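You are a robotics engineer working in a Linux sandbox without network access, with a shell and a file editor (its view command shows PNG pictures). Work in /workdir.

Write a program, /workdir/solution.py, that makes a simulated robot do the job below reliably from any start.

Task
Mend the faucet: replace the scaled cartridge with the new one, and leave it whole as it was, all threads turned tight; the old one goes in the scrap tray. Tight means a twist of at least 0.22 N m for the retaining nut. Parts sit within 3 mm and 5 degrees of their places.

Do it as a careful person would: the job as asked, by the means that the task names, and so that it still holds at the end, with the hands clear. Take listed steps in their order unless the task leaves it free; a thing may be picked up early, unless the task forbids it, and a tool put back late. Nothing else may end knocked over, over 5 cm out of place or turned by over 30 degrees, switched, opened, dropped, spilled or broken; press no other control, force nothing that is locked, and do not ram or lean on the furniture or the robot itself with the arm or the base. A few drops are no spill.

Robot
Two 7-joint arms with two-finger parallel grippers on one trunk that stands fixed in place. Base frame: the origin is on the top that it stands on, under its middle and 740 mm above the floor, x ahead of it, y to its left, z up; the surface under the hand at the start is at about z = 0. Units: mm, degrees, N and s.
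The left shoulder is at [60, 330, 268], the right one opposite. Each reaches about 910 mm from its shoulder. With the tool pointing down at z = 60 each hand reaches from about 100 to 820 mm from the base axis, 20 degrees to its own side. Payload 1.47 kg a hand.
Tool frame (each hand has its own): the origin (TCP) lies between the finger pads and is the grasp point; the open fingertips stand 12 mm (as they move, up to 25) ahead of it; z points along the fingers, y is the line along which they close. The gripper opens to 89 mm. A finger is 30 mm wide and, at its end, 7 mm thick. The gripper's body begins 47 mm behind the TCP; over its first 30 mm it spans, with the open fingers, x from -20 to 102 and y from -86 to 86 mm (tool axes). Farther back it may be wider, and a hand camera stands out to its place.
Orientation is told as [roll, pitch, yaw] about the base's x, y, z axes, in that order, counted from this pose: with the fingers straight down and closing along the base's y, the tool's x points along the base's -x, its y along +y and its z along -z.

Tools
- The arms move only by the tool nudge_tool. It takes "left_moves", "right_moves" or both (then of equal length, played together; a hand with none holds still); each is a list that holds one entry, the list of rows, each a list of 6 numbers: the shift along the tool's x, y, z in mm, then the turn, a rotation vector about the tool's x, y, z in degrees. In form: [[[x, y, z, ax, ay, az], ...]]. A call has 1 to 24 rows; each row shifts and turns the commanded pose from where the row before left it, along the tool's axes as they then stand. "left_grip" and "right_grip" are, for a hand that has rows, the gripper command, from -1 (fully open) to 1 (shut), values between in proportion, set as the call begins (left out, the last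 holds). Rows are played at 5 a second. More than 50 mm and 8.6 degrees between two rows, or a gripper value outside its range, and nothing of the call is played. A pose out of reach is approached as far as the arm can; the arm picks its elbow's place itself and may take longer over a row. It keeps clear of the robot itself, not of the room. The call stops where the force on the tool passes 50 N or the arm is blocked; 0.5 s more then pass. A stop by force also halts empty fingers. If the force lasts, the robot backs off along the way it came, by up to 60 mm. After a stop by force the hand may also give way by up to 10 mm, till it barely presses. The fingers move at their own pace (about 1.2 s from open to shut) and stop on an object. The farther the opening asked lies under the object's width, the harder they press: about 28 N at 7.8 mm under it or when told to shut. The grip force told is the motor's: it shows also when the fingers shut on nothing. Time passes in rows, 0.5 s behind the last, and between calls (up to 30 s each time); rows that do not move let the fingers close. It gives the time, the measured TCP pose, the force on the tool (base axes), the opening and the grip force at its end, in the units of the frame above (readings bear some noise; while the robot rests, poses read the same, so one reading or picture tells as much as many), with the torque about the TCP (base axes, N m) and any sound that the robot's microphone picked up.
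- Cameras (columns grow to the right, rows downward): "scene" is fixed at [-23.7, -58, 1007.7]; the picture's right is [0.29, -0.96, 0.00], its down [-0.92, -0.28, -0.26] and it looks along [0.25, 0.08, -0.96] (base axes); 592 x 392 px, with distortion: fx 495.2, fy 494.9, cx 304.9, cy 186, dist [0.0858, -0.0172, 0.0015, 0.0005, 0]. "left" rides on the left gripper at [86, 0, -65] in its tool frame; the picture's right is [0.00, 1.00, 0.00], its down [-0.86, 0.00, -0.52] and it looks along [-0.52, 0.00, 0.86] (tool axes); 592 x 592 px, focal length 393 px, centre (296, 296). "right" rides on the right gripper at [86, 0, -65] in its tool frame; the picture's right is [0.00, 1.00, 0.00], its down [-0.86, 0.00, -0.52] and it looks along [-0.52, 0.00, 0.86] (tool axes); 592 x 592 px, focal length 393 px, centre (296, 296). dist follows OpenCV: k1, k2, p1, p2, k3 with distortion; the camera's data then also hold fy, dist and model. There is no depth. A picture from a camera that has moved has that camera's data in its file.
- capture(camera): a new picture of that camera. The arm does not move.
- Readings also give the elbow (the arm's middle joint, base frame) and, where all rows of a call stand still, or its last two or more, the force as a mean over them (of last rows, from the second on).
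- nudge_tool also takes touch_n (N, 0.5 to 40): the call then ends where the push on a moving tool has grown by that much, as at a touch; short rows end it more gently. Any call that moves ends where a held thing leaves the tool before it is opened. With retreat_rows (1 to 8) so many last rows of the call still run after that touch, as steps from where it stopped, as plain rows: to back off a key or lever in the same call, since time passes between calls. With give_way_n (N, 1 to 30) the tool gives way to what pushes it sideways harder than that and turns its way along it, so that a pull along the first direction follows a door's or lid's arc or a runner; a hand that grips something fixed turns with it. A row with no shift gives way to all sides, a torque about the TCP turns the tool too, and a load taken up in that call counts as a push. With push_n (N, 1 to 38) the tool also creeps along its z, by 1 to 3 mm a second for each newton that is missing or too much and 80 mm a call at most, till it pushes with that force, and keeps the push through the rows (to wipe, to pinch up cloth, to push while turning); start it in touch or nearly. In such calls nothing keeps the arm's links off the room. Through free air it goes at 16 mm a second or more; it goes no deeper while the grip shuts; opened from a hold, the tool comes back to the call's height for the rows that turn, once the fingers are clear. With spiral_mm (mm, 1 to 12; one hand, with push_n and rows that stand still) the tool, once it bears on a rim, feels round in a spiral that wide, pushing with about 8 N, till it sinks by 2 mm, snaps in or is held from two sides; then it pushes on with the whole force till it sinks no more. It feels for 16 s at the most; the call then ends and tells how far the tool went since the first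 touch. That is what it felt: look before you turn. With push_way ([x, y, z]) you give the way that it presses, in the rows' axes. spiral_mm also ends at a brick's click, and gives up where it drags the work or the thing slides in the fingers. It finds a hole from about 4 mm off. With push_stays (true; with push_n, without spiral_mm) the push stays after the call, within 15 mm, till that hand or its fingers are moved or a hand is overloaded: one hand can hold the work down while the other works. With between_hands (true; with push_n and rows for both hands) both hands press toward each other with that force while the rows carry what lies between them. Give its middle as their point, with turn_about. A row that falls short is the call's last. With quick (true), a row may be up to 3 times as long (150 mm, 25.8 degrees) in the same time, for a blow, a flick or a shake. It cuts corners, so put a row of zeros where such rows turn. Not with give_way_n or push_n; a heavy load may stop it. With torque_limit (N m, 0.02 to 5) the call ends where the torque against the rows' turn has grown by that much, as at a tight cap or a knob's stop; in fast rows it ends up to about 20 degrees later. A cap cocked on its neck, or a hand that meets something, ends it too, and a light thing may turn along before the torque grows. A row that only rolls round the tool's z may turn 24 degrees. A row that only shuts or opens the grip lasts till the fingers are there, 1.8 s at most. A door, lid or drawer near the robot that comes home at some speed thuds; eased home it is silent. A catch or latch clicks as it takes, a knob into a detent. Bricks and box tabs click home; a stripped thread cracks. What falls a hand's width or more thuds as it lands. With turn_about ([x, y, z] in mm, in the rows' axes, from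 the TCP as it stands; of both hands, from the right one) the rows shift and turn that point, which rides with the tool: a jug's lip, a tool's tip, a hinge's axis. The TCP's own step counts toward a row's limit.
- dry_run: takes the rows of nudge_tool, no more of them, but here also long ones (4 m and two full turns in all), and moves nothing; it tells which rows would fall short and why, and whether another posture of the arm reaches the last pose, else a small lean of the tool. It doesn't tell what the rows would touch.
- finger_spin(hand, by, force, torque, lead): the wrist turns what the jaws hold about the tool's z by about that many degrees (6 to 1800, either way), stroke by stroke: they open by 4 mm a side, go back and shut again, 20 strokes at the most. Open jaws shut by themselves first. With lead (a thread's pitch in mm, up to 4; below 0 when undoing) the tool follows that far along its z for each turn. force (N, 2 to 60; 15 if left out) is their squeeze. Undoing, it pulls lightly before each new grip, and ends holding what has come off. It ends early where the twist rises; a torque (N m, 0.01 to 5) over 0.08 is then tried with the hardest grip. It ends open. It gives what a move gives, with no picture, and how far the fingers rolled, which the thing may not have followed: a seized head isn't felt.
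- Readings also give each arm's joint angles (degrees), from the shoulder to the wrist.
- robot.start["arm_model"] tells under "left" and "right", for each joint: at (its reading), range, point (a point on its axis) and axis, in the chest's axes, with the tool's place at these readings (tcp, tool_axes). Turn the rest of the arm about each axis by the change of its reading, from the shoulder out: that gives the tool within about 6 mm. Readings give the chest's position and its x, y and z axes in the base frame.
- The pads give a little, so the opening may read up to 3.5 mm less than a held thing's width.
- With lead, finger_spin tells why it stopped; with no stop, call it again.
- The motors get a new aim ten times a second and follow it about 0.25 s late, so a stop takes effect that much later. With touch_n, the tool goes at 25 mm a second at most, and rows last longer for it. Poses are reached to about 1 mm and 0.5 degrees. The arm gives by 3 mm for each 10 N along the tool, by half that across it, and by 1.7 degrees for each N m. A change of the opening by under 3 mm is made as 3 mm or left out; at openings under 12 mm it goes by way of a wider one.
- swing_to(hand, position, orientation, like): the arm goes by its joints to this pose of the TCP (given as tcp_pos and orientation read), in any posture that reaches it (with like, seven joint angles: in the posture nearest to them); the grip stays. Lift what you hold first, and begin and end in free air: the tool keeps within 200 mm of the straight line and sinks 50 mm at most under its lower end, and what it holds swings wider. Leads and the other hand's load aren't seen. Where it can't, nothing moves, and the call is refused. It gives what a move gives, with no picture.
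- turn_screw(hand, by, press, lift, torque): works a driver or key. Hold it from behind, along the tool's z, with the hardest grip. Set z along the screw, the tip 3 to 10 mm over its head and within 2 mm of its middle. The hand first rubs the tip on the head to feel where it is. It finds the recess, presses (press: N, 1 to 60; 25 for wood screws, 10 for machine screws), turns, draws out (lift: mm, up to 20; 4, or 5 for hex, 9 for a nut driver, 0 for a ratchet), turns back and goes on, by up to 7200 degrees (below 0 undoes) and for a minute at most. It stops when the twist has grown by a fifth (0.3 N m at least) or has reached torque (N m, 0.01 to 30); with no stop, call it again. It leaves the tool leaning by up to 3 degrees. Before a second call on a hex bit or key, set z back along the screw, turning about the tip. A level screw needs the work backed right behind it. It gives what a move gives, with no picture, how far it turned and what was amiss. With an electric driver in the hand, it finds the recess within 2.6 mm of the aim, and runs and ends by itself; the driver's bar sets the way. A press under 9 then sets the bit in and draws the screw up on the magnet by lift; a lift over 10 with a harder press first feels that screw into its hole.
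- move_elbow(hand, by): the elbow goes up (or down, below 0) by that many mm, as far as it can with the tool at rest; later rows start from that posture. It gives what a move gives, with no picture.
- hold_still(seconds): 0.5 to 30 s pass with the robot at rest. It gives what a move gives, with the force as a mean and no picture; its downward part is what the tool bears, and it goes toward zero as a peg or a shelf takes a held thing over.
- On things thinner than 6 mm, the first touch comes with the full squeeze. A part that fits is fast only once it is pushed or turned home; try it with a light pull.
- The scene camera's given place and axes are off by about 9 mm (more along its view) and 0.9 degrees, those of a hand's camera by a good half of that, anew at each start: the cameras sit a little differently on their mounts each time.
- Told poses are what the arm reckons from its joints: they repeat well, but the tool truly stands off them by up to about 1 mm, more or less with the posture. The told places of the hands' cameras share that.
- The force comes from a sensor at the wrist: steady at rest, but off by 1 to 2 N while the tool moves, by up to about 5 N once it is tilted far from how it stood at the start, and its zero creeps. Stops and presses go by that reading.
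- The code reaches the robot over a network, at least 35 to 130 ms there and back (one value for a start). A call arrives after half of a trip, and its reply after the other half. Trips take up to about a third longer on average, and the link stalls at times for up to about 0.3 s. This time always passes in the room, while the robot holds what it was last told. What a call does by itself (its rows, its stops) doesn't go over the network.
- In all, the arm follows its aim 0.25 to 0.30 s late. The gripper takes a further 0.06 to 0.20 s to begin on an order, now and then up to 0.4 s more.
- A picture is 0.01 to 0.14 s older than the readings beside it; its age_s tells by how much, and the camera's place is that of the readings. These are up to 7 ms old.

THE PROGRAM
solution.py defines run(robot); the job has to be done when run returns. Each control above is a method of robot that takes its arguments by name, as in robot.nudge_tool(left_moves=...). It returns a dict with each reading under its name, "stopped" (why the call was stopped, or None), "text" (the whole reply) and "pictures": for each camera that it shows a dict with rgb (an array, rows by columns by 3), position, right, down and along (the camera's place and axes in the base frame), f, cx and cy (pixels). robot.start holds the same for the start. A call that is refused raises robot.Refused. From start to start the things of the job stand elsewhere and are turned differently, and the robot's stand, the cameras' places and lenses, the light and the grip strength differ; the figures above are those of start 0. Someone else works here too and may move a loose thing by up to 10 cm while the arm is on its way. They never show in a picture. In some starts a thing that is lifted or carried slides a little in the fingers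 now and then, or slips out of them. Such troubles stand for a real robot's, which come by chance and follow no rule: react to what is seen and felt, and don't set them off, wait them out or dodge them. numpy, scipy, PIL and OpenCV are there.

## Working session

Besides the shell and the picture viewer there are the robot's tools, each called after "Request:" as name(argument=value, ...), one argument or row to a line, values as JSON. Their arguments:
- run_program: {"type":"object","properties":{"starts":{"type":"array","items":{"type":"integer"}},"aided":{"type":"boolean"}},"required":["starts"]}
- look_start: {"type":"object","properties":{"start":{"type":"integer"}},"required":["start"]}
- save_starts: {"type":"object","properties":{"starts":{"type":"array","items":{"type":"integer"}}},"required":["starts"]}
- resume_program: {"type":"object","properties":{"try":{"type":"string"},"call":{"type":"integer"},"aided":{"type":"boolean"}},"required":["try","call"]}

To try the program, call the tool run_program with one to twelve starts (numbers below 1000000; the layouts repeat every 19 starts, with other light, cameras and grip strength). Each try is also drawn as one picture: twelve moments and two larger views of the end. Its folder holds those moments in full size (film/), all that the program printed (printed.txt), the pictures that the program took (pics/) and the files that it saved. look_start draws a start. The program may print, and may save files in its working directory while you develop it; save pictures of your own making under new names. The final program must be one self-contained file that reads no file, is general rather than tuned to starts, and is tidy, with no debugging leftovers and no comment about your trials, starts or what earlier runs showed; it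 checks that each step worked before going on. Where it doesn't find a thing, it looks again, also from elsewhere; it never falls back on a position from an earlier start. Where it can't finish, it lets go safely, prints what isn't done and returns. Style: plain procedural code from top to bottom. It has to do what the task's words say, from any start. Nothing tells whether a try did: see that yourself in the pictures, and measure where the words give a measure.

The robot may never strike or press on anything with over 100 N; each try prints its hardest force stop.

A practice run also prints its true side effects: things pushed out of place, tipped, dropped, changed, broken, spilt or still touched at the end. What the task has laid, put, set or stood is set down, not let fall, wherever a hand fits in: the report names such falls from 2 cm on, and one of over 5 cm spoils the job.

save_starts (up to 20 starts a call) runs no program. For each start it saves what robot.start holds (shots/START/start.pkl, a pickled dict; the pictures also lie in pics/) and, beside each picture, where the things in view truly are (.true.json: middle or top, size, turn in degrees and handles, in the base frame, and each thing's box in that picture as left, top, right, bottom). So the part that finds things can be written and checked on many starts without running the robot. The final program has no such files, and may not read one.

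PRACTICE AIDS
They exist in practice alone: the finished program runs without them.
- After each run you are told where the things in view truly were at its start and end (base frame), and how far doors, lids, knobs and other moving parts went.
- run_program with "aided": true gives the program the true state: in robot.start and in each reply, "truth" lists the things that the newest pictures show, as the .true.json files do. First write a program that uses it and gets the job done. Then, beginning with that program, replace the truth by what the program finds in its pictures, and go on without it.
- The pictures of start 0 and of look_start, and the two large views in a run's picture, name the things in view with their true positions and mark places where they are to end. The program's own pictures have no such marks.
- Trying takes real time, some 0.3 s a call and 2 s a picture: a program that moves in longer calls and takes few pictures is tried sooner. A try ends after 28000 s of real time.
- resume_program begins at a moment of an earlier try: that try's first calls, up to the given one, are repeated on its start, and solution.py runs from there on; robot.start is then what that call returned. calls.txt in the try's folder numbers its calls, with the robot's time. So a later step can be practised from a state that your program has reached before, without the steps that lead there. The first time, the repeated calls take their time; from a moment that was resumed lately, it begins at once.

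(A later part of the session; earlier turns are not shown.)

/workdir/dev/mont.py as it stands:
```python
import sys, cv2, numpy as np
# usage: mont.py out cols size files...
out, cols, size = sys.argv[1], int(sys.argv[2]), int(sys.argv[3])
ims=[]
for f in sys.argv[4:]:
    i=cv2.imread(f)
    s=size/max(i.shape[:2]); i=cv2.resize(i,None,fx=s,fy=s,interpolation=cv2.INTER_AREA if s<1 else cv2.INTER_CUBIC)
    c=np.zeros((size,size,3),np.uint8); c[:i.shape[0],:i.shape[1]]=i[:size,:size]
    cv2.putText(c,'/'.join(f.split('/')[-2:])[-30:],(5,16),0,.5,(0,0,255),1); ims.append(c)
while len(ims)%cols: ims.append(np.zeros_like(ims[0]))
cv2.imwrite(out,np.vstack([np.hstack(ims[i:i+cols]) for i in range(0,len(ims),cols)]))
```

View /tmp/t.png

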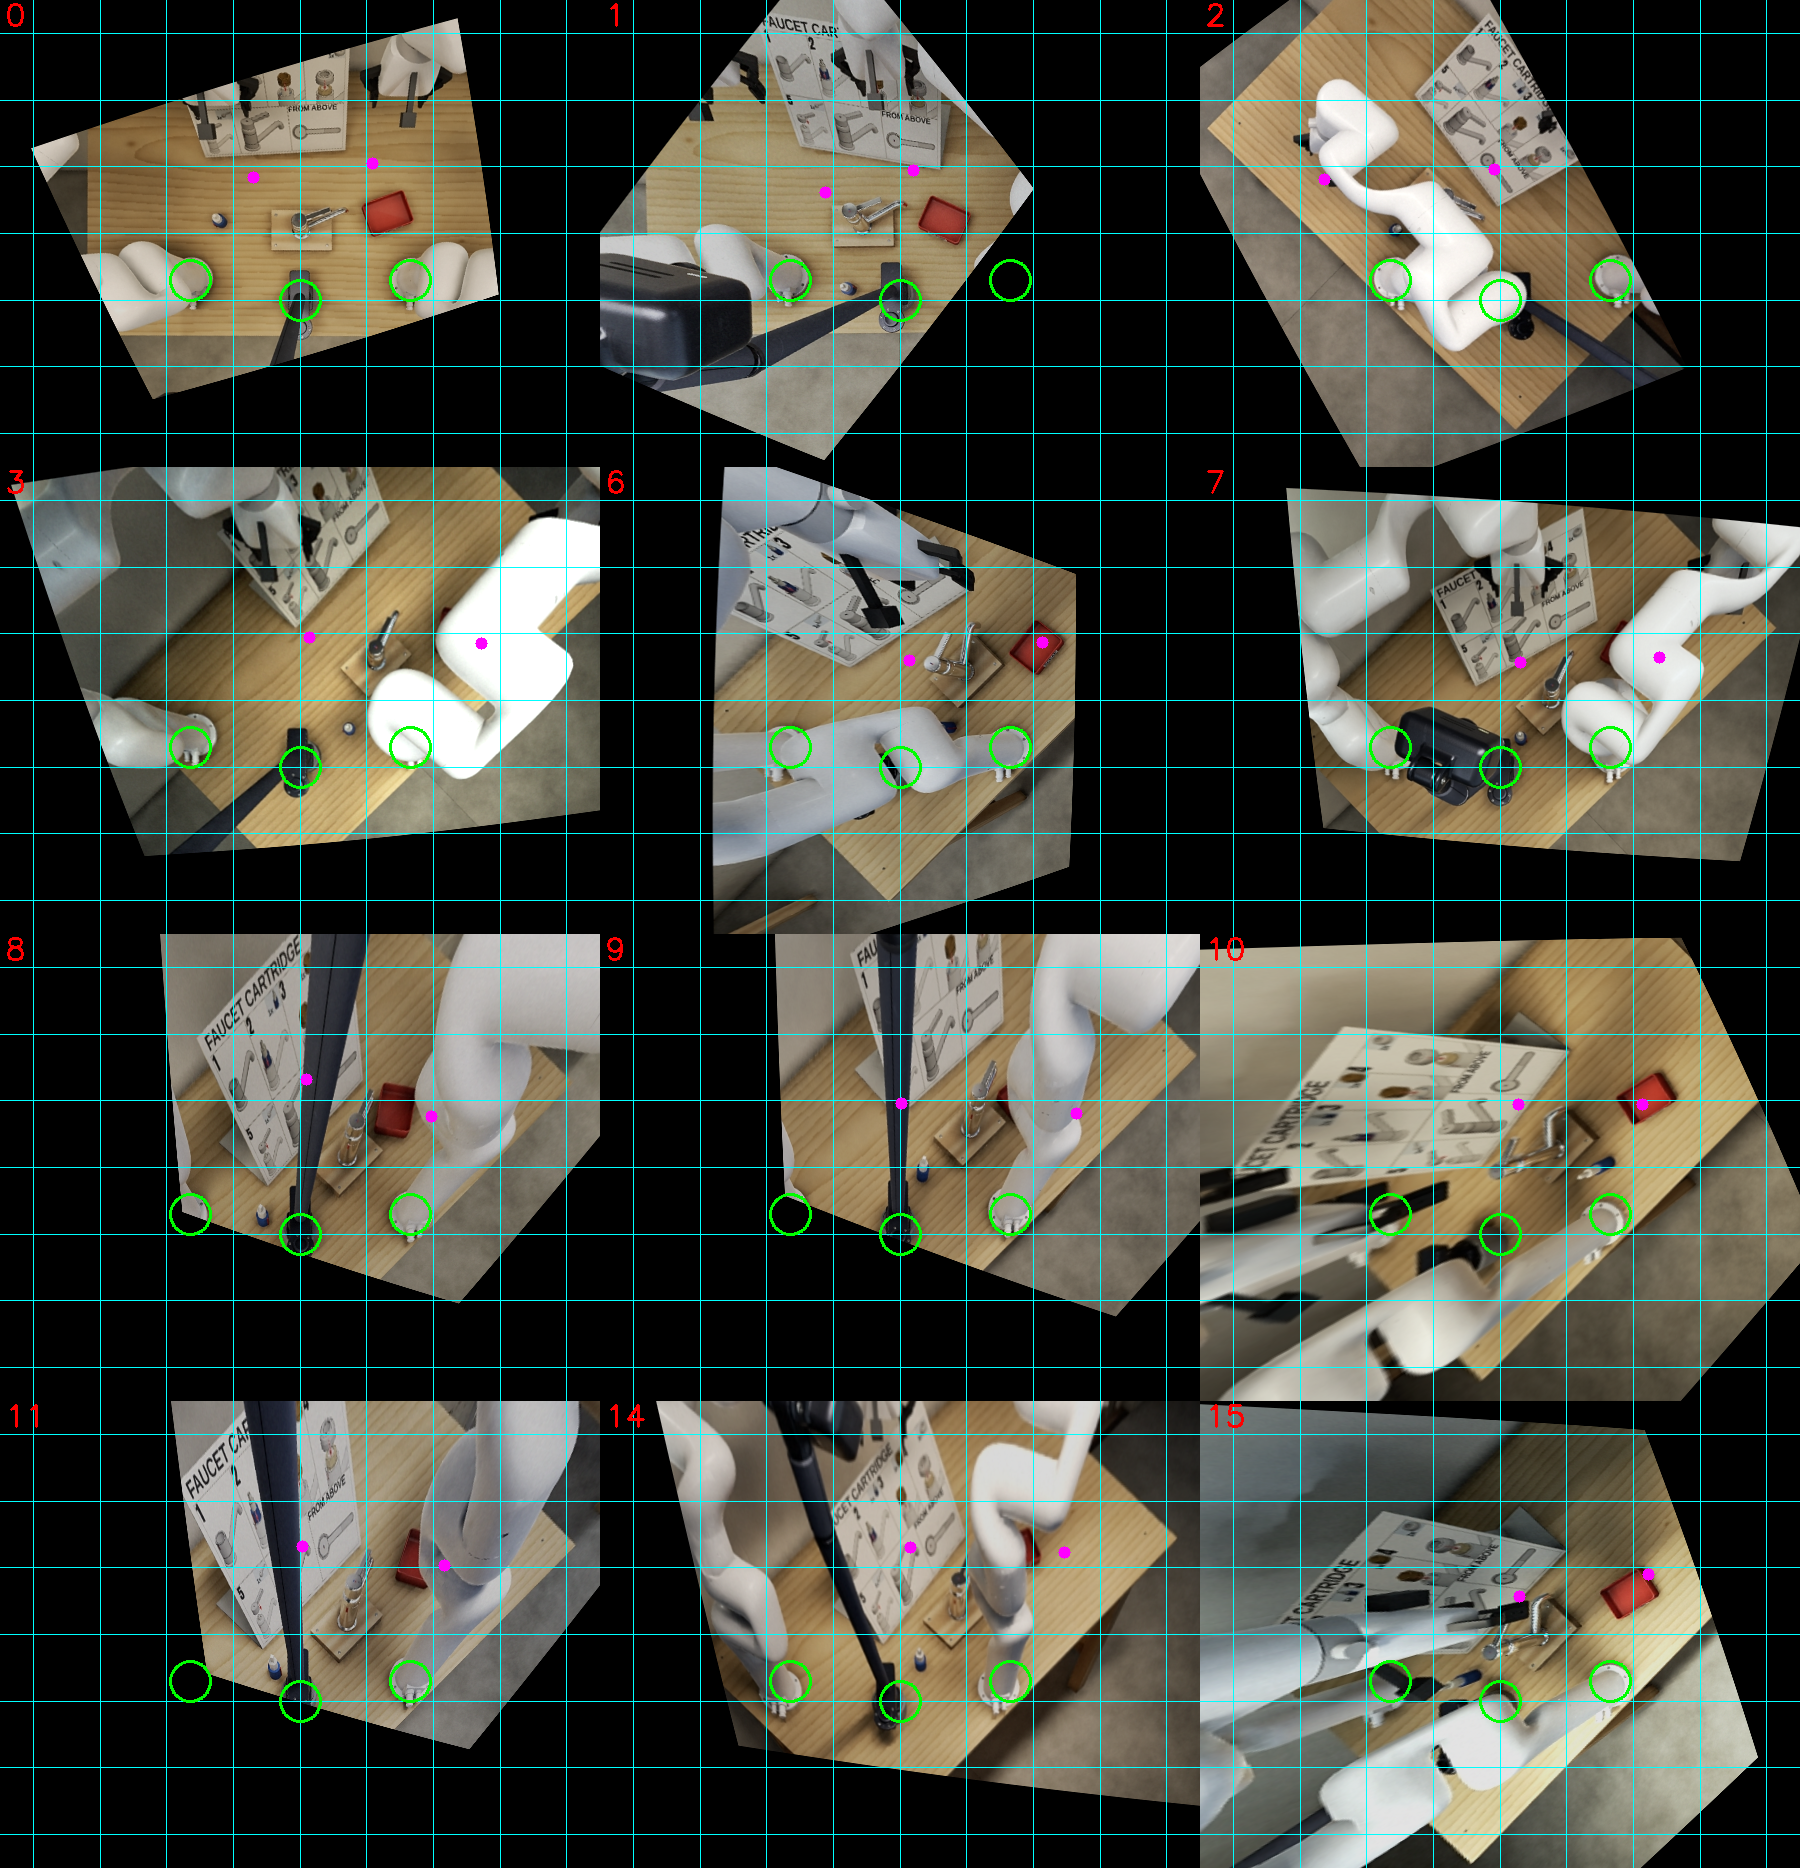

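```bash
cd /workdir; python3 - <<'E'
import cv2, numpy as np, pickle
ims=[]
for s in (18,11,8,27,46,65,21,40):
    st=pickle.load(open(f'shots/{s}/start.pkl','rb'))
    p=st['pictures']['scene']
    P=np.array([30,0,40.])-p['position']
    z=P@np.array(p['along']); u=p['f']*(P@np.array(p['right']))/z+p['cx']; v=p['f']*(P@np.array(p['down']))/z+p['cy']
    k=p['f']/z*150
    M=np.array([[k/240,0,u-k],[0,k/240,v-k]])
    im=cv2.warpAffine(p['rgb'][:,:,::-1],M,(480,480),flags=cv2.WARP_INVERSE_MAP|cv2.INTER_CUBIC)
    im=(255*(im/255.)**0.6).astype('u1')
    cv2.putText(im,str(s),(5,25),0,1,(0,0,255),2); ims.append(im)
cv2.imwrite('/tmp/t.png',np.vstack([np.hstack(ims[:4]),np.hstack(ims[4:])]))
print(pickle.load(open(f'shots/0/start.pkl','rb'))['arm_model'])
E
```

```text
{'left': {'at': [53.34, -23.71, -16.62, 118.07, -6.66, 84.8, -141.38], 'range': [[-175.0, 175.0], [-116.0, 118.0], [-175.0, 175.0], [-3.0, 181.0], [-175.0, 175.0], [-95.0, 178.0], [-175.0, 175.0]], 'point': [[60.0, 330.0, 0.0], [60.0, 330.0, 0.0], [-10.4, 424.5, 268.3], [29.2, 396.6, 288.5], [306.6, 186.1, 334.1], [306.6, 186.1, 334.1], [365.9, 138.7, 237.1]], 'axis': [[0.0, 0.0, -1.0], [0.8022, 0.597, 0.0], [0.2401, -0.3226, -0.9156], [0.6123, 0.7822, -0.1151], [-0.7776, 0.6221, 0.0908], [0.6248, 0.7808, 0.0005], [-0.0002, -0.0005, 1.0]], 'slides': [False, False, False, False, False, False, False], 'tcp': [366.0, 138.7, 87.3], 'tool_axes': [[-1.0, 0.0008, -0.0002], [0.0008, 1.0, 0.0005], [0.0002, 0.0005, -1.0]]}, 'right': {'at': [78.54, -34.95, -45.65, 122.96, -24.4, 83.59, -138.64], 'range': [[-175.0, 175.0], [-116.0, 118.0], [-175.0, 175.0], [-3.0, 181.0], [-175.0, 175.0], [-95.0, 178.0], [-175.0, 175.0]], 'point': [[60.0, -330.0, 0.0], [60.0, -330.0, 0.0], [26.7, -494.5, 240.2], [69.4, -472.5, 261.2],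 [351.7, -266.1, 293.8], [351.7, -266.1, 293.8], [408.9, -215.8, 196.9]], 'axis': [[0.0, 0.0, 1.0], [-0.9801, 0.1987, 0.0], [-0.1138, -0.5614, 0.8197], [-0.5687, 0.7133, 0.4096], [0.7455, 0.6574, -0.11], [-0.6615, 0.7499, -0.0011], [0.002, 0.0003, -1.0]], 'slides': [False, False, False, False, False, False, False], 'tcp': [409.2, -215.8, 47.1], 'tool_axes': [[-1.0, -0.001, -0.002], [-0.001, 1.0, 0.0003], [0.002, 0.0003, -1.0]]}}
```

View /tmp/t.png

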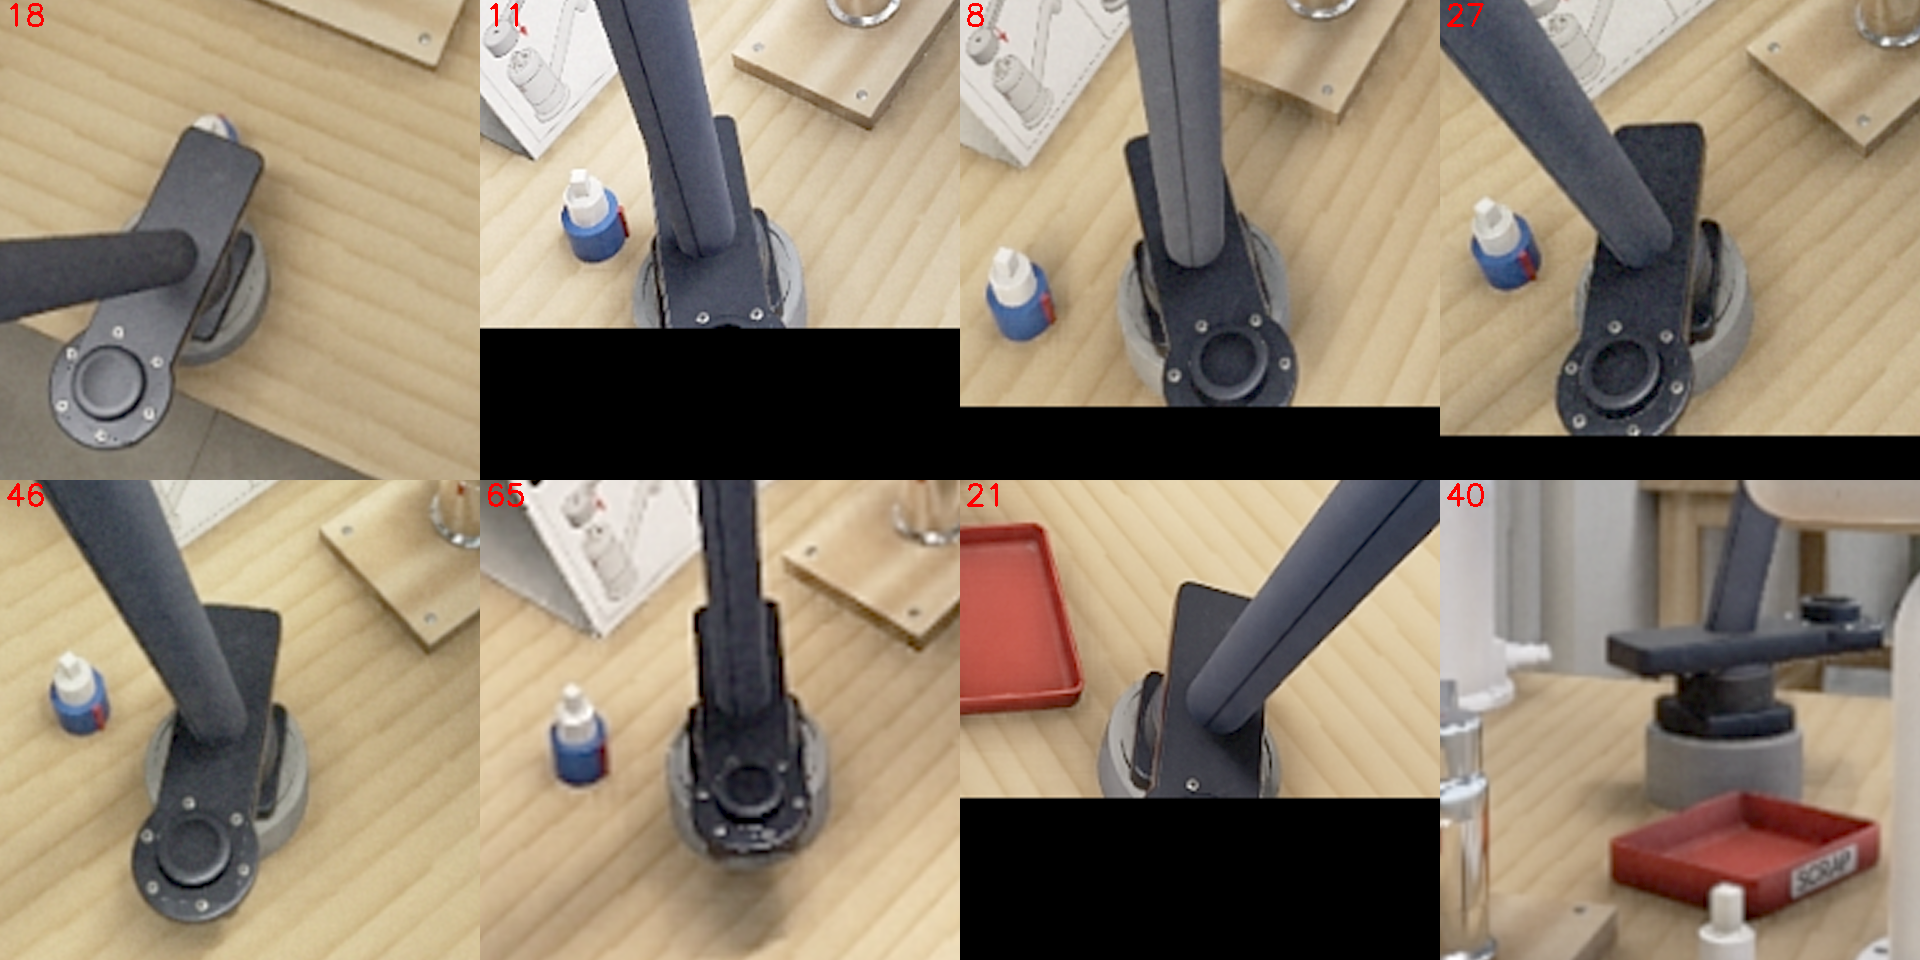

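Request:
look_start(
  start=18,
)

```text
time: 0.0
left_tcp_pos: [317.8, 39.8, 408.1]
left_orientation: [0.0, 0.1, -0.1]
left_force: [0.0, 0.0, 0.0]
left_ft_torque: [0.0, 0.0, 0.0]
left_grip_width: 88.7
left_finger_force: 0.2
left_joint angles: [37.0, -15.6, 9.2, 103.2, 2.5, 92.3, -134.1]
left_elbow: [31.9, 340.9, 564.0]
right_tcp_pos: [322.0, -223.6, 382.0]
right_orientation: [0.0, 0.0, 0.0]
right_force: [0.0, 0.0, 0.0]
right_ft_torque: [0.0, 0.0, 0.0]
right_grip_width: 88.7
right_finger_force: 0.1
right_joint angles: [62.5, -41.9, -24.2, 122.9, -16.0, 96.2, -137.8]
right_elbow: [5.0, -482.0, 518.0]
chest position: [0.0, -0.0, 268.0]
chest axes: [[1.0, -0.0002, 0.0], [0.0002, 1.0, 0.0], [0.0, 0.0, 1.0]]
pictures: runs/017_start18/pics/000_scene.png, runs/017_start18/pics/000_right.png, runs/017_start18/pics/000_left.png
```

View /workdir/runs/017_start18/pics/000_scene.png

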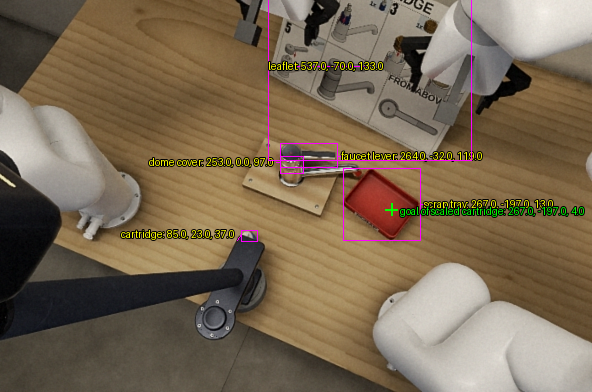

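```bash
cd /workdir; python3 - <<'E'
import cv2, numpy as np, pickle
for n in ('a2','a3','a4','a6','a7','a8','a1'):
    d=pickle.load(open(f'runs/002_start0/{n}.pkl','rb')); print(n, np.round(d['pic']['position']))
E
python3 dev/mont.py /tmp/m.png 2 888 runs/002_start0/{a1,a8,a2,a7}.png
```

```text
a2 [141. 107. 275.]
a3 [204. 123. 274.]
a4 [202. 165. 181.]
a6 [270. 115. 292.]
a7 [280. 219. 280.]
a8 [279. 221. 278.]
a1 [202.  -0. 318.]
```

View /tmp/m.png

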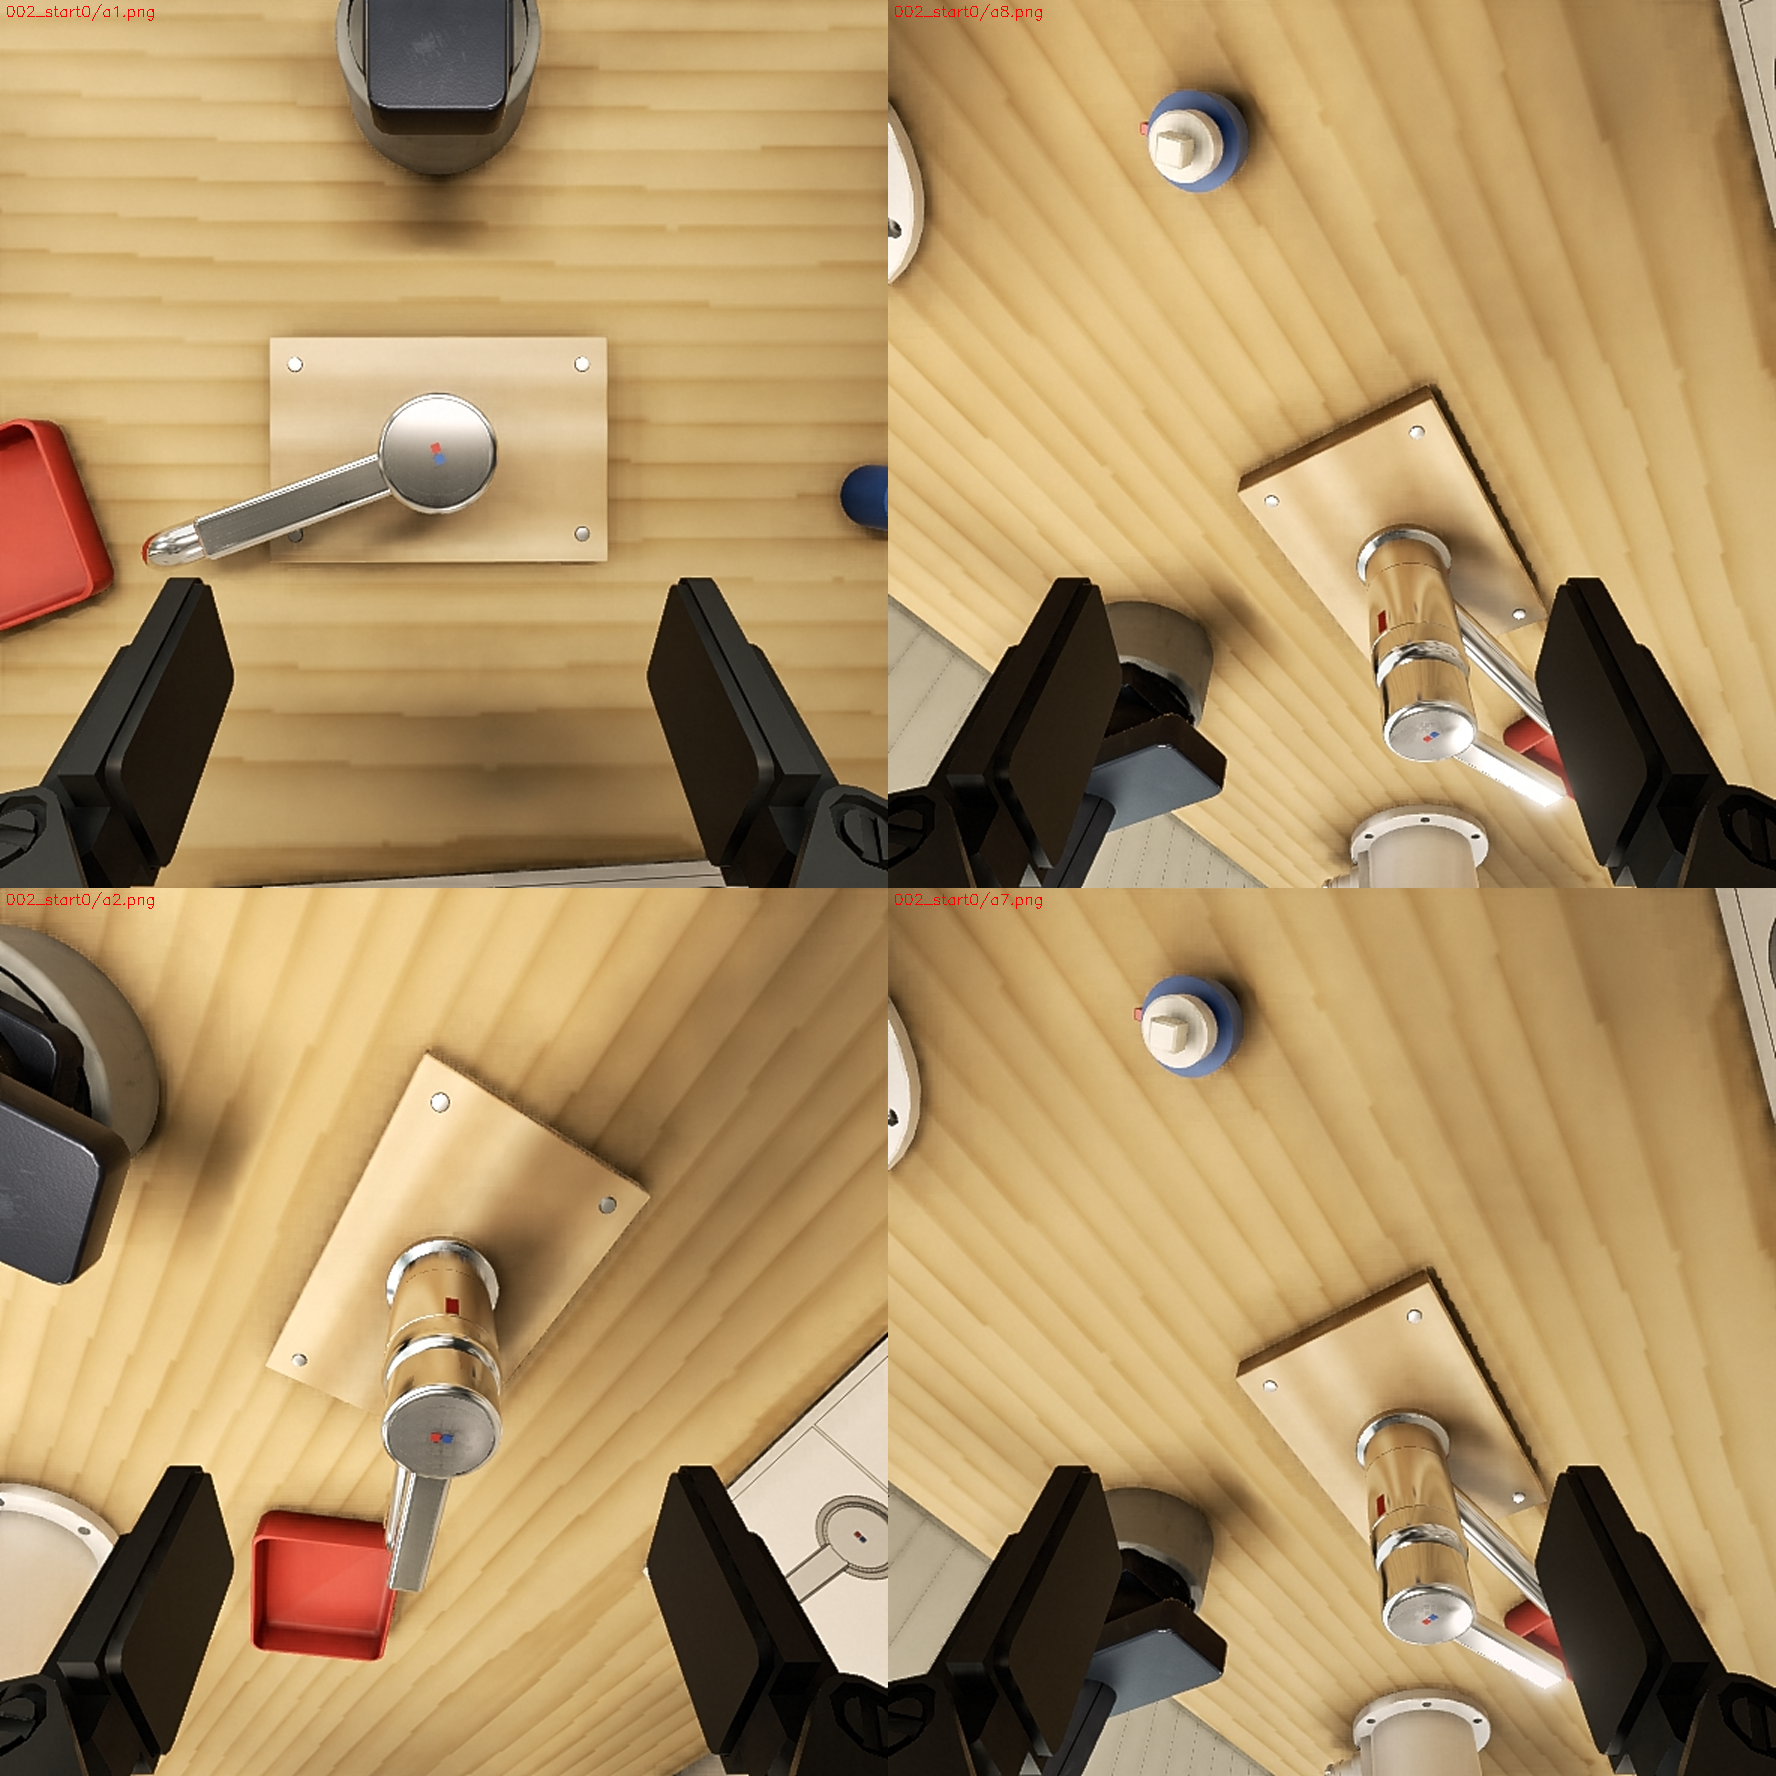

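```bash
cd /workdir; python3 - <<'E'
import cv2, numpy as np, pickle
def ray(n,u,v):
    p=pickle.load(open(f'runs/002_start0/{n}.pkl','rb'))['pic']
    d=np.array(p['along'])+np.array(p['right'])*(u-p['cx'])/p['f']+np.array(p['down'])*(v-p['cy'])/p['f']
    return np.array(p['position']),d/np.linalg.norm(d)
def tri(*obs):
    A=np.zeros((3,3));b=np.zeros(3)
    for o in obs:
        c,d=ray(*o);M=np.eye(3)-np.outer(d,d);A+=M;b+=M@c
    return np.linalg.solve(A,b).round(1)
print(tri(('a1',338,72),('a8',194.7,492),('a2',90,175)))
print(tri(('a1',245,72),('a8',229,522),('a2',50,268)))
print('disc front',tri(('a1',293,118),('a2',106,140)))
print('screws',tri(('a1',582/1.5,364/1.5),('a8',(1271-888)/1.5,500/1.5),('a2',440/1.5,(1102-888)/1.5)),tri(('a1',582/1.5,534/1.5),('a8',(1416-888)/1.5,432/1.5),('a2',607/1.5,(1205-888)/1.5)))
print('hub',tri(('a1',437/1.5,453/1.5),('a8',(1430-888)/1.5,737/1.5),('a2',441/1.5,(1438-888)/1.5)))
E
```

```text
[ 83.4  24.6 105.4]
[ 79.2 -27.2 102.6]
disc front [ 50.   -2.2 -19. ]
screws [160.3  70.5  20.1] [246.3  69.8  20.4]
hub [202.8  -1.7 130.4]
```

```bash
cd /workdir; ls runs/002_start0/pics | head -20; cat runs/002_start0/pics/$(ls runs/002_start0/pics | grep json | tail -1); echo; head -c 1500 runs/002_start0/calls.txt; ls pics | head; ls runs/002_start0/film; ls -la --time-style=full-iso runs/0*/printed.txt runs/0*/solution.py; tail -2 runs/013_start0/calls.txt | cut -c1-200
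```

```text
000_left.json
000_left.png
000_right.json
000_right.png
000_scene.json
000_scene.png
005_left.json
005_left.png
008_left.json
008_left.png
012_left.json
012_left.png
015_left.json
015_left.png
018_left.json
018_left.png
021_left.json
021_left.png
025_left.json
025_left.png
{"position": [-23.7, -58.0, 1007.7], "right": [0.2909, -0.9568, 0.0], "down": [-0.923, -0.2806, -0.2632], "along": [0.2518, 0.0765, -0.9647], "f": 495.2, "cx": 304.9, "cy": 186.0, "fy": 494.9, "dist": [0.0858, -0.0172, 0.0015, 0.0005, 0], "model": "radial", "age_s": 0.101}
1 0.1 s dry_run
2 1.1 s nudge_tool
3 1.1 s dry_run
4 2.1 s nudge_tool
5 2.1 s capture
6 2.2 s dry_run
7 4.0 s nudge_tool
8 4.1 s capture
9 4.2 s dry_run
10 6.6 s nudge_tool
11 6.6 s capture
12 6.7 s dry_run
13 8.1 s nudge_tool
14 8.1 s capture
15 8.2 s dry_run
16 9.6 s nudge_tool
17 9.6 s capture
18 9.7 s dry_run
19 10.8 s nudge_tool
20 10.9 s capture
21 10.9 s dry_run
22 12.5 s nudge_tool
23 12.6 s capture
24 12.7 s dry_run
25 14.1 s nudge_tool
26 14.1 s capture
27 14.2 s dry_run
28 15.0 s nudge_tool
29 15.0 s capture
30 15.1 s dry_run
31 17.3 s nudge_tool
32 17.3 s capture
33 17.4 s dry_run
34 19.6 s nudge_tool
35 19.6 s capture
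36 19.8 s dry_run
37 21.1 s nudge_tool
38 21.2 s capture
39 21.3 s capture
40 22.8 s nudge_tool
00_0s.png
01_0s.png
02_7s.png
03_7s.png
04_13s.png
05_13s.png
06_20s.png
07_20s.png
08_21s.png
09_21s.png
10_23s.png
11_23s.png
-rw-r--r-- 1 agent agent  5396 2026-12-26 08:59:03.188541288 +0000 runs/002_start0/printed.txt
-rw-r--r-- 1 agent agent  3279 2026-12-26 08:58:26.991772672 +0000 runs/002_start0/solution.py
-rw-r--r-- 1 agent agent 12185 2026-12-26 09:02:19.428550669 +0000 runs/003_start0/printed.txt
-rw-r--r-- 1 agent agent  3901 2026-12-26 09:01:29.225831701 +0000 runs/003_start0/solution.py
-rw-r--r-- 1 agent agent  3473 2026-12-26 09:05:44.376560467 +0000 runs/004_start0/printed.txt
-rw-r--r-- 1 agent agent  3965 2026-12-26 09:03:29.743811377 +0000 runs/004_start0/solution.py
-rw-r--r-- 1 agent agent  3942 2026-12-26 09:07:49.267621637 +0000 runs/005_start0/printed.txt
-rw-r--r-- 1 agent agent  4292 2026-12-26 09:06:56.283933725 +0000 runs/005_start0/solution.py
-rw-r--r-- 1 agent agent  6808 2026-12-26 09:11:38.648577404 +0000 runs/006_start0/printed.txt
-rw-r--r-- 1 agent agent  4309 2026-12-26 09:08:50.154868776 +0000 runs/006_start0/solution.py
-rw-r--r-- 1 agent agent  5132 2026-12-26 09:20:29.472804969 +0000 runs/007_start0/printed.txt
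-rw-r--r-- 1 agent agent  4330 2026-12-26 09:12:52.530711493 +0000 runs/007_start0/solution.py
-rw-r--r-- 1 agent agent  2330 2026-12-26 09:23:16.032610743 +0000 runs/008_start0/printed.txt
-rw-r--r-- 1 agent agent  3603 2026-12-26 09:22:06.619780459 +0000 runs/008_start0/solution.py
-rw-r--r-- 1 agent agent  6650 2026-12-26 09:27:26.676622725 +0000 runs/009_start0/printed.txt
-rw-r--r-- 1 agent agent  5165 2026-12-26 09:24:42.371840607 +0000 runs/009_start0/solution.py
-rw-r--r-- 1 agent agent  6629 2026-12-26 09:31:44.808635066 +0000 runs/010_start0/printed.txt
-rw-r--r-- 1 agent agent  4350 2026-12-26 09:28:47.753807345 +0000 runs/010_start0/solution.py
-rw-r--r-- 1 agent agent  7194 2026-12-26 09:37:13.156650763 +0000 runs/011_start0/printed.txt
-rw-r--r-- 1 agent agent  4414 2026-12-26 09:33:14.529262100 +0000 runs/011_start0/solution.py
-rw-r--r-- 1 agent agent  2429 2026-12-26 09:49:19.940685508 +0000 runs/012_start0/printed.txt
-rw-r--r-- 1 agent agent  3852 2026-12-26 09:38:44.646336702 +0000 runs/012_start0/solution.py
-rw-r--r-- 1 agent agent  5959 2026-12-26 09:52:39.392695043 +0000 runs/013_start0/printed.txt
-rw-r--r-- 1 agent agent  4810 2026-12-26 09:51:05.143719338 +0000 runs/013_start0/solution.py
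-rw-r--r-- 1 agent agent  4115 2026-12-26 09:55:19.072702676 +0000 runs/014_start0/printed.txt
-rw-r--r-- 1 agent agent  3812 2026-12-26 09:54:08.477046985 +0000 runs/014_start0/solution.py
-rw-r--r-- 1 agent agent  5085 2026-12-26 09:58:08.412710772 +0000 runs/015_start0/printed.txt
-rw-r--r-- 1 agent agent  3812 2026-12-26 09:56:23.063940845 +0000 runs/015_start0/solution.py
334 474.4 s nudge_tool
335 474.4 s capture
```

```bash
mkdir -p /workdir/src; cd /workdir; cat > src/m0.py <<'E'
import cv2
import numpy as np
from scipy.spatial.transform import Rotation

STILL = [0.0] * 6
robot = None
reading = {}
aim = {}
shoulder = {}


class Trouble(Exception):
    pass


def wrap(angle, period=360.0):
    return (angle + period / 2) % period - period / 2


def unit(angle):
    return np.array([np.cos(np.radians(angle)), np.sin(np.radians(angle))])


def bearing(vector):
    return float(np.degrees(np.arctan2(vector[1], vector[0])))


def tool_axes(heading, tilt=0.0):
    return (Rotation.from_euler('z', heading, degrees=True).as_matrix() @ np.diag([1.0, -1.0, -1.0])
            @ Rotation.from_euler('y', tilt, degrees=True).as_matrix())


def angles_of(axes):
    heading = bearing(axes[:, 1]) + 90
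    return heading, float(np.degrees(np.arctan2(axes[:2, 2] @ unit(heading), -axes[2, 2])))


def measured(hand):
    turn = Rotation.from_euler('xyz', reading[hand + '_orientation'], degrees=True).as_matrix()
    return np.array(reading[hand + '_tcp_pos'], float), turn @ np.diag([-1.0, 1.0, -1.0])


def roll(hand, place, heading):
    return wrap(heading - bearing(np.asarray(place)[:2] - shoulder[hand]))


def rows_through(start, poses):
    rows = []
    for (p0, a0), (p1, a1) in zip([start] + poses, poses):
        turn = Rotation.from_matrix(a0.T @ a1).as_rotvec(degrees=True)
        rows.append([float(v) for v in np.r_[a0.T @ (p1 - p0), turn]])
    return rows


def path(hand, start, stops, step=40.0, turn=7.0):
    poses = []
    p0, (heading, tilt0) = start[0], angles_of(start[1])
    roll0 = roll(hand, p0, heading)
    for p1, heading, tilt1 in stops:
        p1 = np.asarray(p1, float)
        roll1 = roll(hand, p1, heading)
        swing = abs(wrap(bearing(p1[:2] - shoulder[hand]) - bearing(p0[:2] - shoulder[hand])))
        spin = abs(roll1 - roll0) + swing
        count = int(np.ceil(max(1, np.linalg.norm(p1 - p0) / step, np.hypot(spin, tilt1 - tilt0) / turn)))
        for t in np.arange(1, count + 1) / count:
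            p = p0 + t * (p1 - p0)
            poses.append((p, tool_axes(bearing(p[:2] - shoulder[hand]) + roll0 + t * (roll1 - roll0),
                                       tilt0 + t * (tilt1 - tilt0))))
        p0, roll0, tilt0 = p1, roll1, tilt1
    return poses


def play(hand, poses, opening=None, **options):
    if opening is not None:
        options[hand + '_grip'] = float(np.clip(1 - 2 * opening / 88.8, -1, 1))
    for i in range(0, len(poses), 24):
        part = poses[i:i + 24]
        reading.update(robot.nudge_tool(**{hand + '_moves': [rows_through(aim[hand], part)]}, **options))
        if reading['stopped']:
            aim[hand] = measured(hand)
            return False
        aim[hand] = part[-1]
    return True

def begin(the_robot):
    global robot
    robot = the_robot
    reading.update(robot.start)
    for hand in ('left', 'right'):
        aim[hand] = measured(hand)
        shoulder[hand] = np.array(robot.start['arm_model'][hand]['point'][0][:2])
E
cat > dev/dbg.py <<'E'

import pickle
def show(h, tag=''):
    r = reading
    print(tag, h, 't', r['time'], 'p', r[h+'_tcp_pos'], 'err', np.round(measured(h)[0]-aim[h][0],1), 'o', r[h+'_orientation'], 'F', r[h+'_force'], 'T', r[h+'_ft_torque'], 'w', r[h+'_grip_width'], 'q', np.round(r[h+'_joint angles']).astype(int).tolist(), 'elb', np.round(r[h+'_elbow']), flush=True)
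    for l in r['text'].split('\n'):
        if not l.startswith(('time','left_','right_','chest','left joints','right joints')): print('   >>',l)
N=[0]
def snap(cam, name=''):
    r = robot.capture(camera=cam)
    pic = r['pictures'][cam]
    N[0]+=1
    pickle.dump(dict(pic=pic, hand=cam, r={k: v for k, v in reading.items() if k not in ('pictures','truth')}, truth=r.get('truth')), open(f'p{N[0]:02d}_{name}.pkl', 'wb'))
    cv2.imwrite(f'p{N[0]:02d}_{name}.png', pic['rgb'][:, :, ::-1])
    return r
E
cat > dev/e12.py <<'E'
def run(r):
    begin(r)
    az={}
    for h in ('left','right'):
        az[h]=bearing(aim[h][0][:2]-shoulder[h])
        p=np.r_[shoulder[h]+260*unit(az[h]),600]
        up=np.r_[aim[h][0][:2],450]
        play(h,path(h,aim[h],[(up,180,0),(p,az[h],0)])); show(h,'park')
    snap('scene','s')
    for h in ('left','right'):
        s=1 if h=='left' else -1
        p=np.r_[shoulder[h]+260*unit(az[h]),600]
        for (x,y,z,q,t) in ((260,s*110,450,0,31),(260,s*110,450,s*90,31),(260,s*110,450,-s*90,31)):
            v=np.array([x,y,z],float)
            play(h,path(h,aim[h],[(v,bearing(v[:2]-shoulder[h])+q,t)])); show(h,'view'); snap(h,'v')
        play(h,path(h,aim[h],[(p,az[h],0)])); show(h,'park')
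    h='left'
    v=np.array([200,100,330.])
    play(h,path(h,aim[h],[(v,bearing(v[:2]-shoulder[h]),0)])); show(h,'low')
    if abs(r.start['right_tcp_pos'][1])<300:
      for (x,y,z,hd,t) in ((85,23,82,0,0),(85,23,82,-90,0),(100,23,82,0,0),(110,0,82,0,0),(130,0,82,0,0),(96,53,82,-17,0),(79,70,82,-11,0),(42,103,82,-36,0),(18,143,82,-165,0),(18,143,82,-75,0),(85,23,50,-120,45),(85,23,50,-150,45),(85,23,50,-150,30),(202,329,82,22,0),(202,329,82,112,0),(162,-2,82,0,0),(83,-133,82,-65,0),(96,-53,82,-17,0)):
        poses=path(h,aim[h],[((x,y,250),hd,t),((x,y,z),hd,t)],step=150,turn=40)
        print((x,y,z,hd,t),len(poses),robot.dry_run(left_moves=[rows_through(aim[h],poses)])['text'])
E
cat src/m0.py dev/dbg.py dev/e12.py > solution.py
```

```text
(no output)
```

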